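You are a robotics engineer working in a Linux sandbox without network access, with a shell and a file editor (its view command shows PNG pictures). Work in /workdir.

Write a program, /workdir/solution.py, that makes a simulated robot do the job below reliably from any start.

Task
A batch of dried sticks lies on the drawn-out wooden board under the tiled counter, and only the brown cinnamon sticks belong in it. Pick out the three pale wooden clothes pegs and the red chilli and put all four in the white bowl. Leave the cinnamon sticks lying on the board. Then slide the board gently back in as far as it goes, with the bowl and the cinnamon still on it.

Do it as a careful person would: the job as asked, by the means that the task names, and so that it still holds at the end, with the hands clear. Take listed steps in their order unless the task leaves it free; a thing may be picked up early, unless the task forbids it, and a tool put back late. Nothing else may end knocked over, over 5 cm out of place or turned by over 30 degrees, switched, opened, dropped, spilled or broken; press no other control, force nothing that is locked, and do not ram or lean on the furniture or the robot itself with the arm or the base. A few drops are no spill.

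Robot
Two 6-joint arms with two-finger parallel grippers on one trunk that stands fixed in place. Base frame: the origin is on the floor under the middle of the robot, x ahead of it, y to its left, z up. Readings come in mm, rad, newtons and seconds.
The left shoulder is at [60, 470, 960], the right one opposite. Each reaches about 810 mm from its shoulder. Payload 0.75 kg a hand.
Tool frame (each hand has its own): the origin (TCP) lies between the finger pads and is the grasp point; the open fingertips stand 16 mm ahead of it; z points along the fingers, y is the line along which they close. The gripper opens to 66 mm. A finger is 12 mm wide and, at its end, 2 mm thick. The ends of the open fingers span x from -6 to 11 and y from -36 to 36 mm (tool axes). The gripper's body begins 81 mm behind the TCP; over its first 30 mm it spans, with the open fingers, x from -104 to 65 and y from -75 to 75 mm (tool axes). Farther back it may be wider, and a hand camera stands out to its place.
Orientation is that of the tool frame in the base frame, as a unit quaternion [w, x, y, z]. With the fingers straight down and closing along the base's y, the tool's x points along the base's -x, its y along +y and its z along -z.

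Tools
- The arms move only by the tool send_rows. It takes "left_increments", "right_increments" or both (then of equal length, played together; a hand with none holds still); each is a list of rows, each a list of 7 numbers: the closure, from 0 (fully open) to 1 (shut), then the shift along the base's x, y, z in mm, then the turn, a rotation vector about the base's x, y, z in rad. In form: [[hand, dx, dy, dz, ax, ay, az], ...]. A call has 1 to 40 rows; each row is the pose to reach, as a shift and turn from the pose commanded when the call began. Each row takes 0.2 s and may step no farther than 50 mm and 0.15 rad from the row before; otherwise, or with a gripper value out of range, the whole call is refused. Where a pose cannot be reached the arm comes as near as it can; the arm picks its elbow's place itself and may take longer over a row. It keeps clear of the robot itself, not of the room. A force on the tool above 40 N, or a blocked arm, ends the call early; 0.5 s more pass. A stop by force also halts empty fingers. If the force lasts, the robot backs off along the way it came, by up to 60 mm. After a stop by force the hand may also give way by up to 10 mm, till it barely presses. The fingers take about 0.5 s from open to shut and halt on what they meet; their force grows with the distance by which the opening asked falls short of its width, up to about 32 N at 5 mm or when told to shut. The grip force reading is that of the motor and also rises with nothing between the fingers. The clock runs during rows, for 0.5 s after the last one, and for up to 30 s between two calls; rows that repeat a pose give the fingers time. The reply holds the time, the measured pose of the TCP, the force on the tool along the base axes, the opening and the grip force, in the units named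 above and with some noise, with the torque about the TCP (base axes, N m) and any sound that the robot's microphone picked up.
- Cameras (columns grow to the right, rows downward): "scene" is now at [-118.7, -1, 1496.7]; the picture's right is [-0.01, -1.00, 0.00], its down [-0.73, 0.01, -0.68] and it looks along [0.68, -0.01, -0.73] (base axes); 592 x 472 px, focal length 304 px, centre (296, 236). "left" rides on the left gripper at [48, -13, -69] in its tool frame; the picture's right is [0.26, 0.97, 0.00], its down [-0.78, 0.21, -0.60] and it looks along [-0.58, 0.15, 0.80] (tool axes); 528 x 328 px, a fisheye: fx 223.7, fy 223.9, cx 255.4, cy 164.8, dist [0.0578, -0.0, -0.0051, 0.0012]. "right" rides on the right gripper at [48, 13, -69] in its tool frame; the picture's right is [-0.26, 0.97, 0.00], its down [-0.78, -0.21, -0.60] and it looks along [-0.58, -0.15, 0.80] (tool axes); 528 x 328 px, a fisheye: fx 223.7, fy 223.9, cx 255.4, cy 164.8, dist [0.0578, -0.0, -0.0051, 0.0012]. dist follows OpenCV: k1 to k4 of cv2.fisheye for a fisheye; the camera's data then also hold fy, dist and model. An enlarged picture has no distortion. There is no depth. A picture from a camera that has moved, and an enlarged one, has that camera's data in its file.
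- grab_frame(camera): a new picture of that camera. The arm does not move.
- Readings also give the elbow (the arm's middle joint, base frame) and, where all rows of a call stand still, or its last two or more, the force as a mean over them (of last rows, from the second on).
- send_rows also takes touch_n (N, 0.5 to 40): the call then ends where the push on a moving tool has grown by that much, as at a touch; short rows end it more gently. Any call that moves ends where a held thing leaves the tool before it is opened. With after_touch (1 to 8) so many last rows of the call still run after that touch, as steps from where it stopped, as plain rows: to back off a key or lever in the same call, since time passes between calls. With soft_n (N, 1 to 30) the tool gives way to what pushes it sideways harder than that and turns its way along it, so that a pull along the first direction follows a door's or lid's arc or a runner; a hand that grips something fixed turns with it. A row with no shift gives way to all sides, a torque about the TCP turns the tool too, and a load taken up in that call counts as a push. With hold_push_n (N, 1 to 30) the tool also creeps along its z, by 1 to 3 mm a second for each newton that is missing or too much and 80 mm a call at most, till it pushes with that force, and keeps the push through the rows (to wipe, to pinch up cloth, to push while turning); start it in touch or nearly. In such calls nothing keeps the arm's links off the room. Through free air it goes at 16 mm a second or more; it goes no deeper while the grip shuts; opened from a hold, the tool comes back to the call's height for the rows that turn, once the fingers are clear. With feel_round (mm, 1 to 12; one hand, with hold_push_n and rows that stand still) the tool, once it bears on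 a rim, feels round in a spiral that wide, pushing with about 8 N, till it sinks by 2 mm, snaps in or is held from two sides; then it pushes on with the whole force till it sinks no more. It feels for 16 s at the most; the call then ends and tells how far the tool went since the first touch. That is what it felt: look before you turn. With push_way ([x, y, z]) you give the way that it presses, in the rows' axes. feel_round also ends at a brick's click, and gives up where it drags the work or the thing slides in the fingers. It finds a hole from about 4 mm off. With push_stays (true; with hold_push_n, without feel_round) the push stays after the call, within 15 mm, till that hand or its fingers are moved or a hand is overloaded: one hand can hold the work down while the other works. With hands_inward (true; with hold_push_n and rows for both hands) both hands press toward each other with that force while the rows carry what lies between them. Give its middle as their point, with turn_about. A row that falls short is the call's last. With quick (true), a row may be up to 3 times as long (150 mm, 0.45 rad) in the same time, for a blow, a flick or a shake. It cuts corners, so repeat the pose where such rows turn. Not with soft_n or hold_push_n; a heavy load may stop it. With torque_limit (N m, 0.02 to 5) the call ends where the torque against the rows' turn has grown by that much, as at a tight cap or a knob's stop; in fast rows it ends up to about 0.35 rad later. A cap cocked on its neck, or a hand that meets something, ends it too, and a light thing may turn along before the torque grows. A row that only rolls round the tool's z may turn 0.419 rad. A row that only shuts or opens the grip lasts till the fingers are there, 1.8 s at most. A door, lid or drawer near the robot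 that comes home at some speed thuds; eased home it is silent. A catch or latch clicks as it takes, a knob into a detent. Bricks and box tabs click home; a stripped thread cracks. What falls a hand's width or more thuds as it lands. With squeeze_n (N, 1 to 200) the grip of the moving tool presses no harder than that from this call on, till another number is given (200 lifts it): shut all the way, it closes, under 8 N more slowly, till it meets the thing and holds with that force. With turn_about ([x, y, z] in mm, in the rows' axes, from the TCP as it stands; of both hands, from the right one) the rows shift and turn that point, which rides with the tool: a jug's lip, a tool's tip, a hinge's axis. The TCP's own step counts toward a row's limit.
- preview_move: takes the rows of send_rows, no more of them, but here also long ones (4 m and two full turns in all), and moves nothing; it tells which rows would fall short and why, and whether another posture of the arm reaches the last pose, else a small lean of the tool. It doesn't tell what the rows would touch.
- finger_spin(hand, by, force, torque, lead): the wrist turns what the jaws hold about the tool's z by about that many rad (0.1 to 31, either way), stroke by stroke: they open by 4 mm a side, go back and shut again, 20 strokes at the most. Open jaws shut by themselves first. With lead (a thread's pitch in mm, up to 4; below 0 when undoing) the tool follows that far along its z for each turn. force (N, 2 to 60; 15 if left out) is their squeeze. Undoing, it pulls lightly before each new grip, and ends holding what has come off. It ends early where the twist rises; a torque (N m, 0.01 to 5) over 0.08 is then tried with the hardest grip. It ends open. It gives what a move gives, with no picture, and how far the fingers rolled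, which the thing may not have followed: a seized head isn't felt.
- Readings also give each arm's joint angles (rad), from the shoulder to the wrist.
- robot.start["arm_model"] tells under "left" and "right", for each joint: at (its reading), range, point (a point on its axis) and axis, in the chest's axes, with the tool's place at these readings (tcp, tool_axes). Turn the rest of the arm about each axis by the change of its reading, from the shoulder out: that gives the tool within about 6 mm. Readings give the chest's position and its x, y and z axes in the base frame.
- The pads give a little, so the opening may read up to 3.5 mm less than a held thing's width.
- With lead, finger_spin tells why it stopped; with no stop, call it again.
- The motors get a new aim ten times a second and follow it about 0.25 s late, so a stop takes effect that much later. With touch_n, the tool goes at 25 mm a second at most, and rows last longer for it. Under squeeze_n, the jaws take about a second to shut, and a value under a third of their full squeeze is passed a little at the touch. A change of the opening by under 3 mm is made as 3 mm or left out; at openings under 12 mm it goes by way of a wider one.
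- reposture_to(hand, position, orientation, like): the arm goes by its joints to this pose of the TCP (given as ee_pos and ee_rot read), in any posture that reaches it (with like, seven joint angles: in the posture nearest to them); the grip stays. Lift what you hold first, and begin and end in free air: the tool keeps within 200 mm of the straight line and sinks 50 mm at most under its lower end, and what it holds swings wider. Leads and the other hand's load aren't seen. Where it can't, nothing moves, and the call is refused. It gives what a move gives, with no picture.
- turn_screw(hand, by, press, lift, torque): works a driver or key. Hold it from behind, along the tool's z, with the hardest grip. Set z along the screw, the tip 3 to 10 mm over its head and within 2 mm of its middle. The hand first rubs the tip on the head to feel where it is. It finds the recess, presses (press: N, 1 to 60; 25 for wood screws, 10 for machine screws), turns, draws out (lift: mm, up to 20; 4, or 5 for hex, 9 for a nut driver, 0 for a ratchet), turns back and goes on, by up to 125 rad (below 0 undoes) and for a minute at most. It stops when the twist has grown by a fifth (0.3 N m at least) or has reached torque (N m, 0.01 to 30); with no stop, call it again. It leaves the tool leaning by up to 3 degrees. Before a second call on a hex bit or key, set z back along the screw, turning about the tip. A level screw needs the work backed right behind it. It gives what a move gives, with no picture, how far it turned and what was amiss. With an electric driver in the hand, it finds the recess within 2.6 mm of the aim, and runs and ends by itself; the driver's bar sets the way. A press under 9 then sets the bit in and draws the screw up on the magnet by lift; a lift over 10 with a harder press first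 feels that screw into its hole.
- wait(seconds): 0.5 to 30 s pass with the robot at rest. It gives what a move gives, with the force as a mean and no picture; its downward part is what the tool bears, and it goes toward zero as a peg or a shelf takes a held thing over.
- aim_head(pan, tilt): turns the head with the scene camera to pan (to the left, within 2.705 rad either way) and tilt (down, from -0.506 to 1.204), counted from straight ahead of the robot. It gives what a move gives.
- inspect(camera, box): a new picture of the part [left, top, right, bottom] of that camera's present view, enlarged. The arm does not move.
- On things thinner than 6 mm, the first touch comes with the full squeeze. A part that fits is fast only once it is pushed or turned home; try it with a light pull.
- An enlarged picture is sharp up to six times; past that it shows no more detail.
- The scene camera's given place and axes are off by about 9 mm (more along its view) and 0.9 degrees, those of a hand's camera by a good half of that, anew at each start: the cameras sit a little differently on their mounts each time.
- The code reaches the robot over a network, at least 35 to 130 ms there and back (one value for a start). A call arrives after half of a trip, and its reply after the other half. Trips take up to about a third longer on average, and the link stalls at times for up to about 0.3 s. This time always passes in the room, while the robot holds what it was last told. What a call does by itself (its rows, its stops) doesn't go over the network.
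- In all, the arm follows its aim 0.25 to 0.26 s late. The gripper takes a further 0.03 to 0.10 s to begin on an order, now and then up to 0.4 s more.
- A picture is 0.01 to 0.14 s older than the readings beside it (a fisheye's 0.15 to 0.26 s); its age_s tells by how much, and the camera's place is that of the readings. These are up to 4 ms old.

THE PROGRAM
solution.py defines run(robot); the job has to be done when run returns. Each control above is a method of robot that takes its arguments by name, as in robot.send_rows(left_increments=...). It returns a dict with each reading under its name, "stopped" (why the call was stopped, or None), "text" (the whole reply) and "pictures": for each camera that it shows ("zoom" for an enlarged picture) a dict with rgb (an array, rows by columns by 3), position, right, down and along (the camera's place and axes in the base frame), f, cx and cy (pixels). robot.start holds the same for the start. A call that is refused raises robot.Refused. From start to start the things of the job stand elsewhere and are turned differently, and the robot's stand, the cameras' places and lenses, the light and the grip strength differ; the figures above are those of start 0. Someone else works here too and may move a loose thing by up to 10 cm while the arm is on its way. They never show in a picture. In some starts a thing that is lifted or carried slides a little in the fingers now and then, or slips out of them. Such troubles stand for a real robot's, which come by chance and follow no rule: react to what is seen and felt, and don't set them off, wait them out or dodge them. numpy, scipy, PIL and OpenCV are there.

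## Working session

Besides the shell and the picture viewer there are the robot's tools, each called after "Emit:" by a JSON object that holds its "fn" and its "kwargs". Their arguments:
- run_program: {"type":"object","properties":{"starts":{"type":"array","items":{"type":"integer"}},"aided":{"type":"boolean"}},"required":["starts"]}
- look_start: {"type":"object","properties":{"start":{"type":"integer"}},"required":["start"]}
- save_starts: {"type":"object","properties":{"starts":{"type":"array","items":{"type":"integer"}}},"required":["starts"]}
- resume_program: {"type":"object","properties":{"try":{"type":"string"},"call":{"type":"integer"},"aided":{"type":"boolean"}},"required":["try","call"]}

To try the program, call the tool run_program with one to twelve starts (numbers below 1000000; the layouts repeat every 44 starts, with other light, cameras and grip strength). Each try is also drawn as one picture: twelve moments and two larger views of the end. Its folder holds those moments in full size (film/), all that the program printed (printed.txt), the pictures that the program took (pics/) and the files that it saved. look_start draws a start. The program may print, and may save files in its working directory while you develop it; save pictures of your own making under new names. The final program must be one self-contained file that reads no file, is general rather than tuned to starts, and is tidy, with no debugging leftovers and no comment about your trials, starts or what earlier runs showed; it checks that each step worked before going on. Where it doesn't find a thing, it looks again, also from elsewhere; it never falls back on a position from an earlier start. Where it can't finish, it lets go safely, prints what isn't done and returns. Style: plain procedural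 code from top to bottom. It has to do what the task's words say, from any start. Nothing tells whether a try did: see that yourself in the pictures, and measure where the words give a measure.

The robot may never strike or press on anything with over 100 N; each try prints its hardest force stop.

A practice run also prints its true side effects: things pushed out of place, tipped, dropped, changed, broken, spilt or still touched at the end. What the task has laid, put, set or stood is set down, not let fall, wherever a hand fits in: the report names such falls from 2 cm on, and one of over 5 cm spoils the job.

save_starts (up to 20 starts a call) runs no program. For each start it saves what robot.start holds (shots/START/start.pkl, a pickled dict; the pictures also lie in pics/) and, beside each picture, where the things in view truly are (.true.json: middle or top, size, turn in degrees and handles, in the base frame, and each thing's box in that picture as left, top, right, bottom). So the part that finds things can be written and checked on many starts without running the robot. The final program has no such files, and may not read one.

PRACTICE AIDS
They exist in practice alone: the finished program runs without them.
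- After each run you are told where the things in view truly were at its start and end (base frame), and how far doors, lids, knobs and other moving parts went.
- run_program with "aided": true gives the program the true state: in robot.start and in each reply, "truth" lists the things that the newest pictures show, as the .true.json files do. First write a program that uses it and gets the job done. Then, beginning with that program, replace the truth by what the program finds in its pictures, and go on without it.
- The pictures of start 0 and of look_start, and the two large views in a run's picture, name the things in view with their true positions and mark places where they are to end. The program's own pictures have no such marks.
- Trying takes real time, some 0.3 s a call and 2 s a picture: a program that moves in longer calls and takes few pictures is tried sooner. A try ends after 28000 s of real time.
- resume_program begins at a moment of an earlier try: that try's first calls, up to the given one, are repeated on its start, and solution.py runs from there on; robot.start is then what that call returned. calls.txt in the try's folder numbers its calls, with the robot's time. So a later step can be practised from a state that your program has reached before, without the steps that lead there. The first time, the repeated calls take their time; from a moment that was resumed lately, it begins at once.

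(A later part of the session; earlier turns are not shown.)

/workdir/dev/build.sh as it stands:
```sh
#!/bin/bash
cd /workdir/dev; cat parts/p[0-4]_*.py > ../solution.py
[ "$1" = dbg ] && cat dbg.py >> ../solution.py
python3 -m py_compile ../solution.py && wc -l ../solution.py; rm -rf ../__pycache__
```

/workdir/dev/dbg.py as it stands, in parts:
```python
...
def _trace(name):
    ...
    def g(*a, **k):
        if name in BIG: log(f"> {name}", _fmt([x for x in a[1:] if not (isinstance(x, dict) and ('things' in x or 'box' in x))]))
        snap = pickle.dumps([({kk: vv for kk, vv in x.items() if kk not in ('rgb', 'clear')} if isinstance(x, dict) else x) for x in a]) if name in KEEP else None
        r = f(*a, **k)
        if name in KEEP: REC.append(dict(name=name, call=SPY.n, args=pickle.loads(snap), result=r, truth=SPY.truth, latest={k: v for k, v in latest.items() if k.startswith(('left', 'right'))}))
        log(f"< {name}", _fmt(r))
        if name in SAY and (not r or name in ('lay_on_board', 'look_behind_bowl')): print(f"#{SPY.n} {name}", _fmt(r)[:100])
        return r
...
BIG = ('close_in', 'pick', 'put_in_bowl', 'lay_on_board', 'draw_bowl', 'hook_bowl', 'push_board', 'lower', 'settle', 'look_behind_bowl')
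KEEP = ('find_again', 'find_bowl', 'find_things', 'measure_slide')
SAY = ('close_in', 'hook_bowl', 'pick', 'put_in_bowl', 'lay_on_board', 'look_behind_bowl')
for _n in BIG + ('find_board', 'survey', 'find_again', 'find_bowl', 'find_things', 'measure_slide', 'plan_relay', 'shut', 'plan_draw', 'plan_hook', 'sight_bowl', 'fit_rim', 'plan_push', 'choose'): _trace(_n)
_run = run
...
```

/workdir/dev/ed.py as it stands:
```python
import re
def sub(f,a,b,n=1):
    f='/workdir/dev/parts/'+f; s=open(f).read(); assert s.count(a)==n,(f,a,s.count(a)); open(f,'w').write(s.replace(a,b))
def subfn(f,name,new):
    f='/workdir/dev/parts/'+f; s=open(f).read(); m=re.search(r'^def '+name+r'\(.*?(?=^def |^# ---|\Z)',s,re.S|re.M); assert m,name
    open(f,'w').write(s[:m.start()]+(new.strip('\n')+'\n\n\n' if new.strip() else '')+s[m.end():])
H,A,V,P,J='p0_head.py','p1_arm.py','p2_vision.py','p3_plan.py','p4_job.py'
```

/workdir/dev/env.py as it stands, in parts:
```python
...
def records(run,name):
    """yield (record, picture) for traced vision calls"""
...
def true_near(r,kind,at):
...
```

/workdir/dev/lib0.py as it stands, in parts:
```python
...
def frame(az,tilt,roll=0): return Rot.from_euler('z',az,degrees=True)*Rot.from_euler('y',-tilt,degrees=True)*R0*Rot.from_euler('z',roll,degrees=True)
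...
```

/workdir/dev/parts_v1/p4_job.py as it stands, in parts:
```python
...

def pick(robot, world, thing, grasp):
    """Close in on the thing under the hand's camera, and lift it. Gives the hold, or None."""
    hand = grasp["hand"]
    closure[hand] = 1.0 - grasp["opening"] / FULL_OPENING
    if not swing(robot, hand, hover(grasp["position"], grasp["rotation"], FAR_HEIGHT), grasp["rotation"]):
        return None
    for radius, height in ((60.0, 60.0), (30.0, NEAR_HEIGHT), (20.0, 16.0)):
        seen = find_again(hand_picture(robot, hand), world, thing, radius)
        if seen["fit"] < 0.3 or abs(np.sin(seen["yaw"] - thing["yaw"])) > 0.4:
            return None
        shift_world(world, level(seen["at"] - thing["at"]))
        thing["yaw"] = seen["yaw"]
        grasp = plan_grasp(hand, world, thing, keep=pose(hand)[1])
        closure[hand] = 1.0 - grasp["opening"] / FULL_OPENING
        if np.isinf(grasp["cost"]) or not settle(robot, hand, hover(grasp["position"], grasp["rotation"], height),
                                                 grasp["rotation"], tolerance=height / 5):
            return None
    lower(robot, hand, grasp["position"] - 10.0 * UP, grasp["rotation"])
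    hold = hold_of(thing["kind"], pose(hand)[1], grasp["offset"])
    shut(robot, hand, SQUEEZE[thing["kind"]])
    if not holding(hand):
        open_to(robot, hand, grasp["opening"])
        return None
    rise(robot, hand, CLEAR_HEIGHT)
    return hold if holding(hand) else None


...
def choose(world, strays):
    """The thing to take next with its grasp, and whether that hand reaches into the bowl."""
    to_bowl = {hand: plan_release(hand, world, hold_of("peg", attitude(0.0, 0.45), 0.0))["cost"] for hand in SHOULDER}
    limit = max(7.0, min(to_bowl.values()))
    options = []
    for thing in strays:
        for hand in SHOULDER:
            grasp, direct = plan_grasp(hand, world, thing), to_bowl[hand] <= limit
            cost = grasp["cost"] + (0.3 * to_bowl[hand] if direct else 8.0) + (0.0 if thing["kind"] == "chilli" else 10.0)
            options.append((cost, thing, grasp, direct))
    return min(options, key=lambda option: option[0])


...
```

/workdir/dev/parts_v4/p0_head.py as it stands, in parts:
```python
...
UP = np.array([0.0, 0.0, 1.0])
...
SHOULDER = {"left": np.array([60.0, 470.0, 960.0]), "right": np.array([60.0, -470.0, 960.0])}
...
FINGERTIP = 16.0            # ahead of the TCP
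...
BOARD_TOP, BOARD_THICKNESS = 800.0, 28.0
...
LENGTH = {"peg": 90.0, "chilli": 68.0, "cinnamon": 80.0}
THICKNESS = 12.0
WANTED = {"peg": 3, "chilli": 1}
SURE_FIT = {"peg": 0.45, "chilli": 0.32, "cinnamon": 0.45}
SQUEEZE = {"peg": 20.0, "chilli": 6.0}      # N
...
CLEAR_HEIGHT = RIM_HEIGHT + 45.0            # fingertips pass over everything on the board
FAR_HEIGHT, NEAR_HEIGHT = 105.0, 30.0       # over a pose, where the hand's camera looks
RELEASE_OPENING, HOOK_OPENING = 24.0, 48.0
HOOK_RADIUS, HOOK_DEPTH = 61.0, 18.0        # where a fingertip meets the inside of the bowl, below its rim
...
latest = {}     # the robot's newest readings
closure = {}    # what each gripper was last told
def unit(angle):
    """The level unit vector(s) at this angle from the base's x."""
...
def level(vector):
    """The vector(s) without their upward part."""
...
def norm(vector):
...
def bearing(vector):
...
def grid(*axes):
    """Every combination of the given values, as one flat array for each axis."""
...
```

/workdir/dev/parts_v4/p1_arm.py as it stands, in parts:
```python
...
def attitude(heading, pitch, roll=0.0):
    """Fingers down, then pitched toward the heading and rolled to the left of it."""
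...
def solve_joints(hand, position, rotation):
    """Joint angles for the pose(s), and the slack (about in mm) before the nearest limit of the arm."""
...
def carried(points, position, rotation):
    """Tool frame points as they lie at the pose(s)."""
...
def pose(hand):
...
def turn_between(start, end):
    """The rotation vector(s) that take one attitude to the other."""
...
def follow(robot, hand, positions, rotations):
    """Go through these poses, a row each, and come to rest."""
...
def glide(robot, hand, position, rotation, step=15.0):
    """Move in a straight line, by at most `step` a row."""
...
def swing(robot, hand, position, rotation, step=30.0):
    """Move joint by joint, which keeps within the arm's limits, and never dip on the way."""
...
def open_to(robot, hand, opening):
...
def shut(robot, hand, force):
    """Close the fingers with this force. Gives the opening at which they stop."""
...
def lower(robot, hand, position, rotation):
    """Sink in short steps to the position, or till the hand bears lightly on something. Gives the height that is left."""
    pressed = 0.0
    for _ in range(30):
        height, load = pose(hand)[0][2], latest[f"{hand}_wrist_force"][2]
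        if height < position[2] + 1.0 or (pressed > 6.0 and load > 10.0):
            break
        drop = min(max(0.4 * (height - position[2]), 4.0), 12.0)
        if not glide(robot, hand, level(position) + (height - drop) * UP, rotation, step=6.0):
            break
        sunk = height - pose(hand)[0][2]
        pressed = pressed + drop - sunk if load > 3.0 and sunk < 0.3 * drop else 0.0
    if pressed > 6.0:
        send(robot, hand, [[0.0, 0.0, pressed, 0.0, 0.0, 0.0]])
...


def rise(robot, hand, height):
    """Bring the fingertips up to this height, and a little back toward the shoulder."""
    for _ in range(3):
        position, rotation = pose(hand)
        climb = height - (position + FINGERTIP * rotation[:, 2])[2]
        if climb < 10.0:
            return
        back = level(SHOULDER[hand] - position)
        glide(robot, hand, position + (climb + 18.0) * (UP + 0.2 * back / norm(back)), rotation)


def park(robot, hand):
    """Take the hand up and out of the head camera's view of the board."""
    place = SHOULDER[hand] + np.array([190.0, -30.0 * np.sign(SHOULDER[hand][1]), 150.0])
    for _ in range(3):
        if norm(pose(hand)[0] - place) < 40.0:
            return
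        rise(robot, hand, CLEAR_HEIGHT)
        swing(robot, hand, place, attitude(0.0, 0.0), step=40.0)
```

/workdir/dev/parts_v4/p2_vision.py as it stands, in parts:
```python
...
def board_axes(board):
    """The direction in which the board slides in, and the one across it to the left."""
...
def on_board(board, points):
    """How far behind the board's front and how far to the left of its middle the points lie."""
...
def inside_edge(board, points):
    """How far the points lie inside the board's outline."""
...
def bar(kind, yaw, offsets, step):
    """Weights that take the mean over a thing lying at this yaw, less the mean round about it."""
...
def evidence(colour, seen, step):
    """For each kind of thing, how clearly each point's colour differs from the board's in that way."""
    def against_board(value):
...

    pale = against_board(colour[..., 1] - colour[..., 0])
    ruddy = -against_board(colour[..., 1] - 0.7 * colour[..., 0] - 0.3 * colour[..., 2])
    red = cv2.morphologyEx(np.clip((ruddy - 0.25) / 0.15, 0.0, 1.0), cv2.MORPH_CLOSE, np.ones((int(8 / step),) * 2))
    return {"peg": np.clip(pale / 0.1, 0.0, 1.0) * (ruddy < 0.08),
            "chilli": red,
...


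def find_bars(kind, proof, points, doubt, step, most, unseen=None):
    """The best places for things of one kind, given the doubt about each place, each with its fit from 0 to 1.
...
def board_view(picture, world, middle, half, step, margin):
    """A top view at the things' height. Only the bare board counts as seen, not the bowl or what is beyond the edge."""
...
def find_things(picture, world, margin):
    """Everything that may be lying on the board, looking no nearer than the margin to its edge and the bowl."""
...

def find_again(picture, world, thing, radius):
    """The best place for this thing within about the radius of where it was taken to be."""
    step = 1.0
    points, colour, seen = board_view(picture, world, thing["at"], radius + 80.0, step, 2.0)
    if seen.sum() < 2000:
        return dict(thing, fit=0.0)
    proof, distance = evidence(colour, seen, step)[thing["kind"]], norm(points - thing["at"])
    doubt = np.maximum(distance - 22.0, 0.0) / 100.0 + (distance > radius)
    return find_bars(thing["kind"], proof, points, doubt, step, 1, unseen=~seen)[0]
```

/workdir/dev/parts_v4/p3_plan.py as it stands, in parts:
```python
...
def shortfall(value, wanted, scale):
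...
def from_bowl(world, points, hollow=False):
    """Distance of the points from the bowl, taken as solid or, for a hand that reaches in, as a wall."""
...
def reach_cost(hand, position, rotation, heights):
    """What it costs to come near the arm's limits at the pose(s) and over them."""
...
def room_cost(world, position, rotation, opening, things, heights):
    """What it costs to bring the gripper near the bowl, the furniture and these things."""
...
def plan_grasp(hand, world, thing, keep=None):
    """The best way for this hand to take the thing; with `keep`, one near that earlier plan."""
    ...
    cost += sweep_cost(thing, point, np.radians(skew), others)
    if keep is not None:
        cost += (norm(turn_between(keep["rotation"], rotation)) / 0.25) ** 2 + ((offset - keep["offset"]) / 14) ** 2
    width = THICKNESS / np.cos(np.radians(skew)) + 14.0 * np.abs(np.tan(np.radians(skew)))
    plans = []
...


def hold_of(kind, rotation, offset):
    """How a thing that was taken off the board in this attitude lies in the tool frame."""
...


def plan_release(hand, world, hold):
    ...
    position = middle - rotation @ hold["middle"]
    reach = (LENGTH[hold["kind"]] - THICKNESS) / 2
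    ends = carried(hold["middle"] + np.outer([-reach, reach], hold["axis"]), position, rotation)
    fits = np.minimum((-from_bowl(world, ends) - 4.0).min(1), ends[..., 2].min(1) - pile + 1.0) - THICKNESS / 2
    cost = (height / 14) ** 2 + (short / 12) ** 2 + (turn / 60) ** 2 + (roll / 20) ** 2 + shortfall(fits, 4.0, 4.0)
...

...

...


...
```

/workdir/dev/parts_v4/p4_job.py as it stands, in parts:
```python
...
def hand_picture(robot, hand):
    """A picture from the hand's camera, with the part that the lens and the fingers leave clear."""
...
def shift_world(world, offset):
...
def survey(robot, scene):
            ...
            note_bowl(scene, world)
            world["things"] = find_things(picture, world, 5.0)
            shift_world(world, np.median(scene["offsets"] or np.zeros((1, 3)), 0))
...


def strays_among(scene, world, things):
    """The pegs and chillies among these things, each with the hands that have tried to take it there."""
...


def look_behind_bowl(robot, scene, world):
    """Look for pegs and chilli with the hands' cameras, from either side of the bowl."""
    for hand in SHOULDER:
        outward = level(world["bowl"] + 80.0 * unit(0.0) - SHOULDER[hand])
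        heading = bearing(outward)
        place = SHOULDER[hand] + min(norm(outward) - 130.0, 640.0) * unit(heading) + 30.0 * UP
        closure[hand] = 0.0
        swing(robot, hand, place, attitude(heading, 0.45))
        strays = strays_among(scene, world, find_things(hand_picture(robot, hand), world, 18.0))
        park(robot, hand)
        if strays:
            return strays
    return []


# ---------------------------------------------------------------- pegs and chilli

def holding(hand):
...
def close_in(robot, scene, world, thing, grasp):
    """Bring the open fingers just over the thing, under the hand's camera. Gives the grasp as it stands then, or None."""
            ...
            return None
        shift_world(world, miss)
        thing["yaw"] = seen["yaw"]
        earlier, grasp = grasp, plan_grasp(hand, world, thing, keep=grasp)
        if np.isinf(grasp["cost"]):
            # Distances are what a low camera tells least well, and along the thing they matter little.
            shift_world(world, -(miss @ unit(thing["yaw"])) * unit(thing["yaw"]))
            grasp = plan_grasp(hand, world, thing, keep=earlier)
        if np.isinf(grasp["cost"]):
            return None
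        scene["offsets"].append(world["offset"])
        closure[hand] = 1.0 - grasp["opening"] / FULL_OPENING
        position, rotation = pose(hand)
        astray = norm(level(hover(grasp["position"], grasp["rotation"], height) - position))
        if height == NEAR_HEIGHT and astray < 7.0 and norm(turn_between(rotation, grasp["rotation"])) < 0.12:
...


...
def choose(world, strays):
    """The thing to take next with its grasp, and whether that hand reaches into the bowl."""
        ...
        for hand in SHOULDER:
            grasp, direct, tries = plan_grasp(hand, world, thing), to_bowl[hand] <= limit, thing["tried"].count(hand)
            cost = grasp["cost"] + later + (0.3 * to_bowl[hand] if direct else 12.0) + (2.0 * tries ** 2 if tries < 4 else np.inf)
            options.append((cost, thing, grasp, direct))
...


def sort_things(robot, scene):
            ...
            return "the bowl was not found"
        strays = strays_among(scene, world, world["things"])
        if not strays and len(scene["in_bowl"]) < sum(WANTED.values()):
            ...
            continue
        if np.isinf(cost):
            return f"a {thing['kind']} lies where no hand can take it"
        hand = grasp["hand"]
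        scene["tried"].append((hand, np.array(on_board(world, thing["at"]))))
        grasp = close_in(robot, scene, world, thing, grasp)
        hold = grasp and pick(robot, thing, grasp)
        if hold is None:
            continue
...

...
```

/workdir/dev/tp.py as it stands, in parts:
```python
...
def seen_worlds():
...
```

```bash
cd /workdir/dev; cat > tv10.py <<'EOF'
exec(open('/workdir/dev/env.py').read())
from multiprocessing import Pool
def against(value,seen,step):
    value = np.where(seen, value - np.median(value[seen]), 0.0)
    coarse = np.clip(value * 200 + 128, 0, 255).astype(np.uint8)
    return (value - (cv2.medianBlur(coarse, 2 * int(24 / step) + 1) - 128.0) / 200) * seen
def job(run):
    out=[]
    for r,p in records(run,'find_things'):
        _,w,m=r['args']
        if r['hand']!='zoom': continue
        pts,col,seen=board_view(p,w,w["front"] + 230.0 * board_axes(w)[0],390,1.5,m)
        pr=evidence(col,seen,1.5)['peg']; g=against(col[...,1],seen,1.5); b=against(col[...,2],seen,1.5)
        for t in find_bars('peg',pr,pts,1.0*(inside_edge(w,pts)<0),1.5,6):
            if t['fit']<.22: continue
            B=bar('peg',t['yaw'],pts-t['at'],1.5)
            q=true_near(r,'peg',t['at'])
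            d=norm(level(np.array(q['centre'])-t['at'])) if q else 999
            ok=t['fit']>.7 or d<45 and q['centre'][2]<815 and norm(level(np.array(q['centre'])-w['bowl']))>55
            out.append((ok,*[(B*pr*k).sum() for k in (1,g>-.2,g>-.35,b>0,b>-.1,b>-.2,np.clip(b/.15,0,1))]))
    return out
if __name__=='__main__':
    R=np.array(sum(Pool(2).map(job,sorted(glob.glob('/workdir/runs/02[123]_*'))),[]))
    for ok in (1,0):
        a=R[R[:,0]==ok,1:]
        for k in range(a.shape[1]): print(ok,k,np.percentile(a[:,k],[0,1,3,5,10,50,75,90,100]).round(2).tolist(),(a[:,k]>.25).sum(),(a[:,k]>.45).sum())
EOF
time python3 tv10.py
```

```text
1 0 [0.29, 0.45, 0.53, 0.57, 0.6, 0.69, 0.74, 0.76, 0.83] 312 309
1 1 [0.3, 0.44, 0.5, 0.54, 0.6, 0.68, 0.72, 0.75, 0.83] 312 306
1 2 [0.3, 0.45, 0.52, 0.56, 0.61, 0.68, 0.73, 0.75, 0.81] 312 309
1 3 [0.31, 0.41, 0.48, 0.52, 0.58, 0.68, 0.72, 0.75, 0.83] 312 303
1 4 [0.3, 0.42, 0.49, 0.54, 0.59, 0.67, 0.71, 0.75, 0.82] 312 306
1 5 [0.3, 0.44, 0.51, 0.55, 0.6, 0.67, 0.72, 0.74, 0.8] 312 308
1 6 [0.3, 0.4, 0.48, 0.52, 0.58, 0.69, 0.72, 0.75, 0.83] 312 303
0 0 [0.22, 0.22, 0.22, 0.22, 0.22, 0.24, 0.29, 0.32, 0.4] 44 0
0 1 [-0.03, -0.03, -0.03, -0.02, -0.02, 0.22, 0.23, 0.25, 0.4] 10 0
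0 2 [-0.02, -0.0, 0.0, 0.0, 0.01, 0.22, 0.23, 0.25, 0.4] 11 0
0 3 [-0.02, -0.02, -0.02, -0.01, -0.01, 0.22, 0.24, 0.25, 0.4] 11 0
0 4 [-0.03, -0.03, -0.03, -0.02, -0.02, 0.22, 0.23, 0.25, 0.4] 11 0
0 5 [-0.01, -0.0, 0.0, 0.0, 0.01, 0.22, 0.23, 0.25, 0.4] 11 0
0 6 [-0.01, -0.01, -0.0, -0.0, -0.0, 0.22, 0.23, 0.25, 0.41] 8 0
real	1m27.586s
user	2m49.256s
sys	0m1.433s
```

```bash
cd /workdir/dev; python3 - <<'EOF'
from ed import *
# evidence: not in deep shadow
sub(V,'''np.clip(pale / 0.1, 0.0, 1.0) * (ruddy < 0.08),''','''np.clip(pale / 0.1, 0.0, 1.0) * (ruddy < 0.08) * lit,''')
sub(V,'''    pale = against_board(colour[..., 1] - colour[..., 0])
''','''    pale, lit = against_board(colour[..., 1] - colour[..., 0]), against_board(colour[..., 1]) > -0.35
''')
subfn(V,'find_again','''
def find_again(picture, world, thing, radius):
    """The best place for this thing within about the radius of where it was taken to be."""
    step, found = 1.0, dict(thing, fit=0.0)
    for _ in range(2):
        # The board's edge and the bowl are off by as much as the thing is, and may have masked a part of it.
        miss = found["at"] - thing["at"]
        shifted = dict(world, front=world["front"] + miss, bowl=world["bowl"] + miss)
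        points, colour, seen = board_view(picture, shifted, thing["at"], radius + 80.0, step, 2.0)
        if seen.sum() < 2000 or found["fit"] > SURE_FIT[thing["kind"]]:
            break
        proof, distance = evidence(colour, seen, step)[thing["kind"]], norm(points - thing["at"])
        doubt = np.maximum(distance - 22.0, 0.0) / 100.0 + (distance > radius)
        found = max(found, *find_bars(thing["kind"], proof, points, doubt, step, 1, unseen=~seen), key=lambda bar: bar["fit"])
    return found
''')

# arm
subfn(A,'rise','''
def rise(robot, hand, height):
    """Bring the fingertips up to this height, and a little back toward the shoulder. Tells whether they got there."""
    for _ in range(6):
        position, rotation = pose(hand)
        climb = height - (position + FINGERTIP * rotation[:, 2])[2]
        if climb < 10.0:
            return True
        back = level(SHOULDER[hand] - position)
        glide(robot, hand, position + (climb + 18.0) * (UP + 0.2 * back / norm(back)), rotation)
    return False
''')
subfn(A,'park','''
def park(robot, hand):
    """Take the hand up and out of the head camera's view of the board."""
    place = SHOULDER[hand] + np.array([190.0, -30.0 * np.sign(SHOULDER[hand][1]), 150.0])
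    for _ in range(5):
        if norm(pose(hand)[0] - place) > 40.0 and rise(robot, hand, CLEAR_HEIGHT):
            swing(robot, hand, place, attitude(0.0, 0.0), step=40.0)
''')

# planning
sub(P,'''    if keep is not None:
        cost +=''','''    for failed in thing["tried"]:
        cost += 2.0 * (failed["hand"] == hand) * (norm(turn_between(failed["rotation"], rotation)) < 0.15)
    if keep is not None:
        cost +=''')
sub(P,'''def hold_of(kind, rotation, offset):''','''def plan_lift(hand, world):
    """How far to move sideways in lifting, so that what the hand holds keeps well over the board."""
    position, rotation = pose(hand)
    way, length = grid(np.arange(0, 360, 20), np.arange(0, 81, 16))
    drift = length[:, None] * unit(np.radians(way))
    rotations, climb = np.tile(rotation, (len(drift), 1, 1)), CLEAR_HEIGHT - BOARD_TOP - STRAIGHT_LIFT
    cost = (length / 80) ** 2 + shortfall(inside_edge(world, position + FINGERTIP * rotation[:, 2] + drift), 80.0, 25.0)
    for share in (0.3, 0.6, 1.0):
        passing = position + STRAIGHT_LIFT * UP + share * (drift + climb * UP)
        cost += reach_cost(hand, passing, rotations, (0.0,)) + room_cost(world, passing - 15.0 * UP, rotations, THICKNESS, [], (0.0,))
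    return drift[cost.argmin()]


def hold_of(kind, rotation, offset):''')
sub(H,'''RELEASE_OPENING, HOOK''','''STRAIGHT_LIFT = 35.0                        # before a lifted thing moves sideways
RELEASE_OPENING, HOOK''')

# job
subfn(J,'strays_among','''
def credible(scene, world, things):
    """These finds, each with the grasps tried on it, without those that are likely to be no thing at all."""
    sure = [thing["kind"] for thing in things if thing["fit"] > SURE_FIT[thing["kind"]]]
    kept = []
    for thing in things:
        kind = thing["kind"]
        thing["tried"] = [grasp for grasp, place in scene["tried"] if norm(place - on_board(world, thing["at"])) < 15.0]
        missing = WANTED.get(kind, np.inf) - scene["in_bowl"].count(kind)
        clear, expected = (True, missing > 0) if thing["fit"] > SURE_FIT[kind] else (False, missing > sure.count(kind))
        if kind not in WANTED or (clear and expected) or ((clear or expected) and len(thing["tried"]) < 2):
            kept.append(thing)
    return kept


def strays_among(things):
    return [thing for thing in things if thing["kind"] in WANTED]
''')
sub(J,'''world["things"] = find_things(picture, world, 5.0)''','''world["things"] = credible(scene, world, find_things(picture, world, 5.0))''')
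subfn(J,'look_behind_bowl','''
def look_behind_bowl(robot, scene, world):
    """Look with the hands' cameras for pegs and chilli that the bowl hides from the head."""
    hidden = level(world["bowl"]) + 70.0 * unit(bearing(world["bowl"]))
    for hand in SHOULDER:
        outward = level(hidden - SHOULDER[hand])
        heading = bearing(outward)
        place = SHOULDER[hand] + min(norm(outward) - 130.0, 640.0) * unit(heading) + 30.0 * UP
        closure[hand] = 0.0
        swing(robot, hand, place, attitude(heading, 0.45))
        things = [thing for thing in find_things(hand_picture(robot, hand), world, 18.0) if norm(level(thing["at"] - hidden)) < 110.0]
        strays = strays_among(credible(scene, world, things))
        park(robot, hand)
        if strays:
            return strays
    return []
''')
sub(J,'''        shift_world(world, miss)
        thing["yaw"] = seen["yaw"]
        earlier, grasp = grasp, plan_grasp(hand, world, thing, keep=grasp)
        if np.isinf(grasp["cost"]):
            # Distances are what a low camera tells least well, and along the thing they matter little.
            shift_world(world, -(miss @ unit(thing["yaw"])) * unit(thing["yaw"]))
            grasp = plan_grasp(hand, world, thing, keep=earlier)
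''','''        # Distances are what a low camera tells least well, and along the thing they matter little.
        lengthwise = (miss @ unit(seen["yaw"])) * unit(seen["yaw"])
        shift_world(world, miss - lengthwise * (height == NEAR_HEIGHT))
        thing["yaw"] = seen["yaw"]
        earlier, grasp = grasp, plan_grasp(hand, world, thing, keep=grasp)
        if np.isinf(grasp["cost"]) and height > NEAR_HEIGHT:
            shift_world(world, -lengthwise)
            grasp = plan_grasp(hand, world, thing, keep=earlier)
''')
subfn(J,'pick','''
def pick(robot, world, thing, grasp):
    """Go down till the fingertips touch the board, and lift the thing. Gives the hold, or None."""
    hand = grasp["hand"]
    lower(robot, hand, grasp["position"] - 14.0 * UP, grasp["rotation"])
    hold = hold_of(thing["kind"], pose(hand)[1], grasp["offset"])
    shut(robot, hand, SQUEEZE[thing["kind"]])
    if not holding(hand):
        open_to(robot, hand, grasp["opening"])
        return None
    (position, rotation), drift = pose(hand), plan_lift(hand, world)
    top = CLEAR_HEIGHT - BOARD_TOP + 18.0
    climbs = np.linspace(0.0, top, 11)[1:, None]
    shares = np.maximum(climbs - STRAIGHT_LIFT, 0.0) / (top - STRAIGHT_LIFT)
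    follow(robot, hand, position + climbs * UP + shares * drift, np.tile(rotation, (len(climbs), 1, 1)))
    return hold if holding(hand) else None
''')
sub(J,'''thing["tried"].count(hand)
''','''sum(failed["hand"] == hand for failed in thing["tried"])
''')
sub(J,'''            grasp, direct, tries = plan_grasp(hand, world, thing), to_bowl[hand] <= limit, sum(failed["hand"] == hand for failed in thing["tried"])
''','''            grasp, direct = plan_grasp(hand, world, thing), to_bowl[hand] <= limit
            tries = sum(failed["hand"] == hand for failed in thing["tried"])
''')
sub(J,'''    for _ in range(30):
        world = survey''','''    for _ in range(36):
        world = survey''')
sub(J,'''strays = strays_among(scene, world, world["things"])''','''strays = strays_among(world["things"])''')
sub(J,'''        if np.isinf(cost):
            return f"a {thing['kind']} lies where no hand can take it"
        hand = grasp["hand"]
        scene["tried"].append((hand, np.array(on_board(world, thing["at"]))))
        grasp = close_in(robot, scene, world, thing, grasp)
        hold = grasp and pick(robot, thing, grasp)
''','''        if np.isinf(cost) and len(thing["tried"]) > 2:
            return f"a {thing['kind']} lies where no hand can take it"
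        scene["tried"].append((grasp, np.array(on_board(world, thing["at"]))))
        if np.isinf(cost):
            continue
        hand, grasp = grasp["hand"], close_in(robot, scene, world, thing, grasp)
        hold = grasp and pick(robot, world, thing, grasp)
''')
EOF
sed -i "s/'plan_push', 'choose')/'plan_push', 'choose', 'plan_lift')/" dbg.py
./build.sh dbg; cat tp.py | head -40
```

```text
1283 ../solution.py
import sys,time,pickle,json,glob; sys.path.insert(0,'/workdir/dev')
import util
exec(''.join(open(f'/workdir/dev/parts/{n}.py').read() for n in('p0_head','p1_arm','p2_vision','p3_plan','p4_job')))
KIND={'dolly peg':'peg','dried chilli':'chilli','cinnamon stick':'cinnamon'}
def true_world(s):
    T=util.truth(s); things={}
    for f in glob.glob(f'/workdir/shots/{s}/pics/*.true.json'):
        for t in json.load(open(f))['things']:
            if t['name'] in KIND: things[tuple(t['centre'])]=dict(kind=KIND[t['name']],at=np.array(t['centre']),yaw=np.radians(t['yaw']))
    return dict(front=np.array([*T['H'][:2],800.]),heading=np.pi/4,counter=462.,bowl=np.array([*T['bowl']['centre'][:2],861.]),things=list(things.values()),in_bowl=[])
def ang(R):
    a=Rotation.from_matrix(R).as_euler('ZXY',degrees=True); return round(a[0]),round((180-a[2]+180)%360-180),round(a[1])
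import re
def seen_worlds():
    W={}
    for d in sorted(glob.glob('/workdir/runs/0[2-9]*_start*')):
        s=int(d.split('start')[1])
        try: R=[r for r in pickle.load(open(d+'/rec.pkl','rb'))['rec'] if r['name']=='find_things']
        except Exception: continue
        if not R or int(d.split('/')[-1][:3])<21: continue
        w=R[0]['args'][1]; w['things']=[dict(t,tried=[]) for t in R[0]['result'] if t['fit']>SURE_FIT[t['kind']]]
        w['in_bowl']=[]; w['offset']=np.zeros(3)
        tw=true_world(s%44); shift_world(w,level(tw['bowl']-w['bowl']))
        W[s%44]=w
    return dict(sorted(W.items()))
if __name__=='__main__':
  for s in map(int,sys.argv[1:] or range(44)):
    w=true_world(s); t0=time.time(); o=[]
    w['in_bowl']=['chilli']
    rel={h:plan_release(h,w,hold_of('peg',attitude(0.,.45),0.)) for h in SHOULDER}
    o.append('rel '+' '.join(f"{h[0]}{r['cost']:.1f}" for h,r in rel.items()))
    for t in w['things']:
        if t['kind']=='cinnamon': continue
        g={h:plan_grasp(h,w,t) for h in SHOULDER}; b=min(g.values(),key=lambda p:p['cost'])
        a=ang(b['rotation'])
        o.append(f"{t['kind'][0]} {g['left']['cost']:.1f}/{g['right']['cost']:.1f} (s{(a[0]-np.degrees(t['yaw'])+90)%180-90:.0f} p{a[1]} r{a[2]} o{b['offset']:.0f} w{b['opening']:.0f})")
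    goal=w['front']+58*board_axes(w)[0]
    o.append('rim '+' '.join(f"{plan_rim_grasp(h,w,goal)['cost']:.1f}" for h in SHOULDER))
    w['bowl']=goal; w['things']=[t for t in w['things'] if t['kind']=='cinnamon']
    p=plan_push('left',w,320); o.append(f"push {p['cost']:.1f} v{on_board(w,p['position'])[1]:.0f} {ang(p['rotation'])[:2]}")
```

```bash
cd /workdir/dev; python3 - <<'EOF'
from ed import *
sub(J,'''            rise(robot, hand, CLEAR_HEIGHT)
            arrived = swing(robot, hand, over, release["rotation"])''','''            arrived = rise(robot, hand, CLEAR_HEIGHT) and swing(robot, hand, over, release["rotation"])''')
EOF
cat > t_lift.py <<'EOF'
exec(open('/workdir/dev/tp.py').read().split("if __name__")[0])
W=seen_worlds()
for s in map(int,sys.argv[1:] or W):
    w=W[s]; o=[]
    for t in [t for t in w['things'] if t['kind']!='cinnamon']:
        c,t,g,d=choose(w,[dict(t,fit=1)] ) if 0 else choose(w,[t])
        if np.isinf(c): continue
        h=g['hand']; q=Rotation.from_matrix(g['rotation']).as_quat()
        latest[h+'_ee_pos']=g['position']; latest[h+'_ee_rot']=[q[3],*q[:3]]
        t0=time.time(); dr=plan_lift(h,w); tip=g['position']+16*g['rotation'][:,2]
        o.append(f"{h[0]} {inside_edge(w,tip):.0f}>{inside_edge(w,tip+dr):.0f} |{norm(dr):.0f}| sl{solve_joints(h,g['position'],g['rotation'])[1]:.0f}>{solve_joints(h,g['position']+dr+106*UP,g['rotation'])[1]:.0f} b{norm(level(tip-w['bowl'])):.0f}>{norm(level(tip+dr-w['bowl'])):.0f}")
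    print(s,' , '.join(o),flush=True)
EOF
time python3 t_lift.py
```

```text
0 r 50>74 |48| sl20>19 b262>233 , l 161>161 |0| sl55>81 b162>162 , l 134>134 |0| sl33>62 b185>185 , l 131>131 |0| sl66>47 b174>174
1 l 126>126 |0| sl54>70 b183>183 , l 202>181 |32| sl15>38 b128>143 , r 14>55 |80| sl11>24 b167>90 , r 81>81 |16| sl36>25 b139>124
2 l 122>122 |0| sl57>62 b189>189 , l 163>163 |0| sl47>74 b162>162 , r 130>130 |0| sl32>20 b170>170 , l 75>75 |0| sl34>64 b223>223
3 r 86>86 |0| sl32>20 b186>186 , l 171>171 |0| sl56>71 b217>217 , r 55>66 |32| sl17>26 b205>176 , r 118>102 |16| sl26>25 b140>146
4 l 159>159 |0| sl55>77 b171>171 , l 157>157 |0| sl60>61 b198>198 , r 107>117 |16| sl26>24 b181>167 , l 105>105 |0| sl38>20 b156>156
5 r 76>79 |16| sl24>24 b241>229 , l 161>161 |0| sl49>76 b195>195 , r 34>70 |80| sl16>20 b184>128 , r 79>79 |0| sl41>30 b121>121
6 l 121>121 |0| sl72>78 b228>228 , l 109>109 |0| sl52>79 b162>162 , r 12>45 |80| sl29>27 b189>145 , l 49>80 |32| sl61>60 b199>169
7 l 43>75 |32| sl44>74 b226>194 , l 90>105 |16| sl28>25 b140>124 , l 161>161 |0| sl50>77 b154>154 , l 73>87 |16| sl54>26 b169>153
8 l 117>117 |0| sl44>71 b196>196 , l 173>173 |0| sl52>79 b191>191 , r 21>67 |48| sl47>20 b198>156 , r 75>74 |32| sl20>28 b168>142
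9 l 161>161 |0| sl58>67 b151>151 , l 161>161 |0| sl37>63 b162>162 , r 115>111 |16| sl15>26 b220>223 , l 101>101 |0| sl69>94 b229>229
10 l 135>135 |0| sl31>60 b228>228 , l 91>91 |0| sl38>67 b230>230 , r 28>67 |64| sl36>24 b189>149 , l 40>72 |32| sl58>84 b236>206
11 l 111>111 |0| sl57>38 b147>147 , l 120>120 |0| sl40>68 b200>200 , r 51>81 |48| sl28>18 b165>117 , r 30>66 |64| sl23>30 b177>115
14 l 71>87 |16| sl24>58 b167>154 , l 27>76 |48| sl25>60 b191>144 , r 86>81 |16| sl21>25 b248>245 , l 44>76 |32| sl79>61 b158>126
18 l 74>89 |16| sl62>34 b169>153 , l 170>170 |0| sl53>76 b128>128 , r 81>77 |16| sl23>23 b145>144 , l 177>177 |0| sl33>59 b146>146
21 l 158>158 |0| sl66>49 b164>164 , l 96>96 |0| sl41>69 b215>215 , r 53>70 |48| sl14>28 b245>222 , l 78>78 |0| sl49>76 b218>218
23 l 230>230 |0| sl22>46 b133>133 , l 66>81 |16| sl45>75 b148>138 , r 33>57 |64| sl29>32 b178>116 , l 23>71 |48| sl51>63 b137>109
29 r 94>89 |16| sl19>26 b229>225 , r 47>65 |48| sl23>20 b165>131 , r 88>80 |16| sl18>25 b163>161 , r 132>132 |0| sl25>32 b168>168
31 l 163>163 |0| sl59>39 b162>162 , l 152>152 |0| sl60>69 b135>135 , r 54>55 |48| sl14>29 b186>164 , l 105>105 |0| sl61>68 b138>138
32 l 164>164 |0| sl51>77 b165>165 , l 90>90 |0| sl45>72 b180>180 , r 52>72 |32| sl35>19 b190>163 , l 55>75 |32| sl21>29 b174>163
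33 l 119>119 |0| sl53>33 b144>144 , l 32>80 |48| sl27>65 b159>131 , r 74>66 |48| sl16>24 b183>148 , l 6>70 |64| sl31>68 b149>95
38 l 78>78 |0| sl60>53 b154>154 , l 81>81 |0| sl48>75 b211>211 , l 8>72 |64| sl52>65 b225>163
39 r 117>105 |32| sl15>37 b224>234 , l 169>169 |0| sl60>60 b142>142 , l 169>169 |0| sl59>49 b153>153 , l 174>174 |0| sl49>31 b160>160
42 r 69>79 |16| sl37>20 b199>184 , l 65>81 |16| sl34>65 b179>165 , l 91>91 |0| sl50>77 b188>188 , l 62>78 |16| sl46>74 b162>147
real	0m27.131s
user	0m25.325s
sys	0m1.970s
```

```bash
cd /workdir/dev; python3 - <<'EOF'
from ed import *
subfn(P,'plan_lift','')
subfn(P,'hold_of','''
def hold_of(kind, rotation, offset):
    """How a thing that was taken off the board in this attitude lies in the tool frame."""
    axis = np.cross(rotation[:, 1], UP)
    axis /= norm(axis)
    middle = FINGERTIP * rotation[:, 2] + (THICKNESS / 2 - 5.0 * abs(rotation[2, 0])) * UP - offset * axis
    ends = middle + np.outer([-0.5, 0.5], axis) * (LENGTH[kind] - THICKNESS)
    return {"kind": kind, "middle": middle @ rotation, "axis": axis @ rotation, "ends": ends @ rotation}


def plan_lift(hand, world, hold):
    """How far to move sideways in lifting, so that the held thing keeps well over the board."""
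    position, rotation = pose(hand)
    way, length = grid(np.arange(0, 360, 20), np.arange(0, 81, 16))
    drift = length[:, None] * unit(np.radians(way))
    rotations, climb = np.tile(rotation, (len(drift), 1, 1)), CLEAR_HEIGHT - BOARD_TOP - STRAIGHT_LIFT
    cost = (length / 80) ** 2 + shortfall(inside_edge(world, position + rotation @ hold["middle"] + drift), 80.0, 25.0)
    for share in (0.3, 0.6, 1.0):
        passing = position + STRAIGHT_LIFT * UP + share * (drift + climb * UP)
        sagged = passing - 15.0 * UP
        cost += reach_cost(hand, passing, rotations, (0.0,)) + room_cost(world, sagged, rotations, THICKNESS, [], (0.0,))
        cost += shortfall(from_bowl(world, carried(hold["ends"], sagged, rotations)).min(1), 28.0, 8.0)
    return drift[cost.argmin()]
''')
sub(P,'''    reach = (LENGTH[hold["kind"]] - THICKNESS) / 2
    ends = carried(hold["middle"] + np.outer([-reach, reach], hold["axis"]), position, rotation)
''','''    ends = carried(hold["ends"], position, rotation)
''')
sub(J,'plan_lift(hand, world)','plan_lift(hand, world, hold)')
EOF
sed -i "s/dr=plan_lift(h,w)/dr=plan_lift(h,w,hold_of(t['kind'],g['rotation'],g['offset']))/" t_lift.py; python3 t_lift.py 1 5 6 11 23 33; ./build.sh dbg
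```

```text
1 l 126>126 |0| sl54>70 b183>183 , l 202>204 |32| sl15>31 b128>157 , r 14>55 |80| sl11>24 b167>90 , r 81>81 |16| sl36>25 b139>124
5 r 76>79 |16| sl24>24 b241>229 , l 161>161 |0| sl49>76 b195>195 , r 34>70 |80| sl16>20 b184>128 , r 79>79 |0| sl41>30 b121>121
6 l 121>121 |0| sl72>78 b228>228 , l 109>109 |0| sl52>79 b162>162 , r 12>45 |80| sl29>27 b189>145 , l 49>80 |32| sl61>60 b199>169
11 l 111>111 |0| sl57>38 b147>147 , l 120>120 |0| sl40>68 b200>200 , r 51>81 |48| sl28>18 b165>117 , r 30>66 |64| sl23>30 b177>115
23 l 230>230 |0| sl22>46 b133>133 , l 66>81 |16| sl45>75 b148>138 , r 33>67 |48| sl29>12 b178>132 , l 23>69 |48| sl51>78 b137>125
33 l 119>119 |0| sl53>33 b144>144 , l 32>80 |48| sl27>65 b159>131 , r 74>66 |48| sl16>24 b183>148 , l 6>68 |64| sl31>65 b149>113
1284 ../solution.py
```

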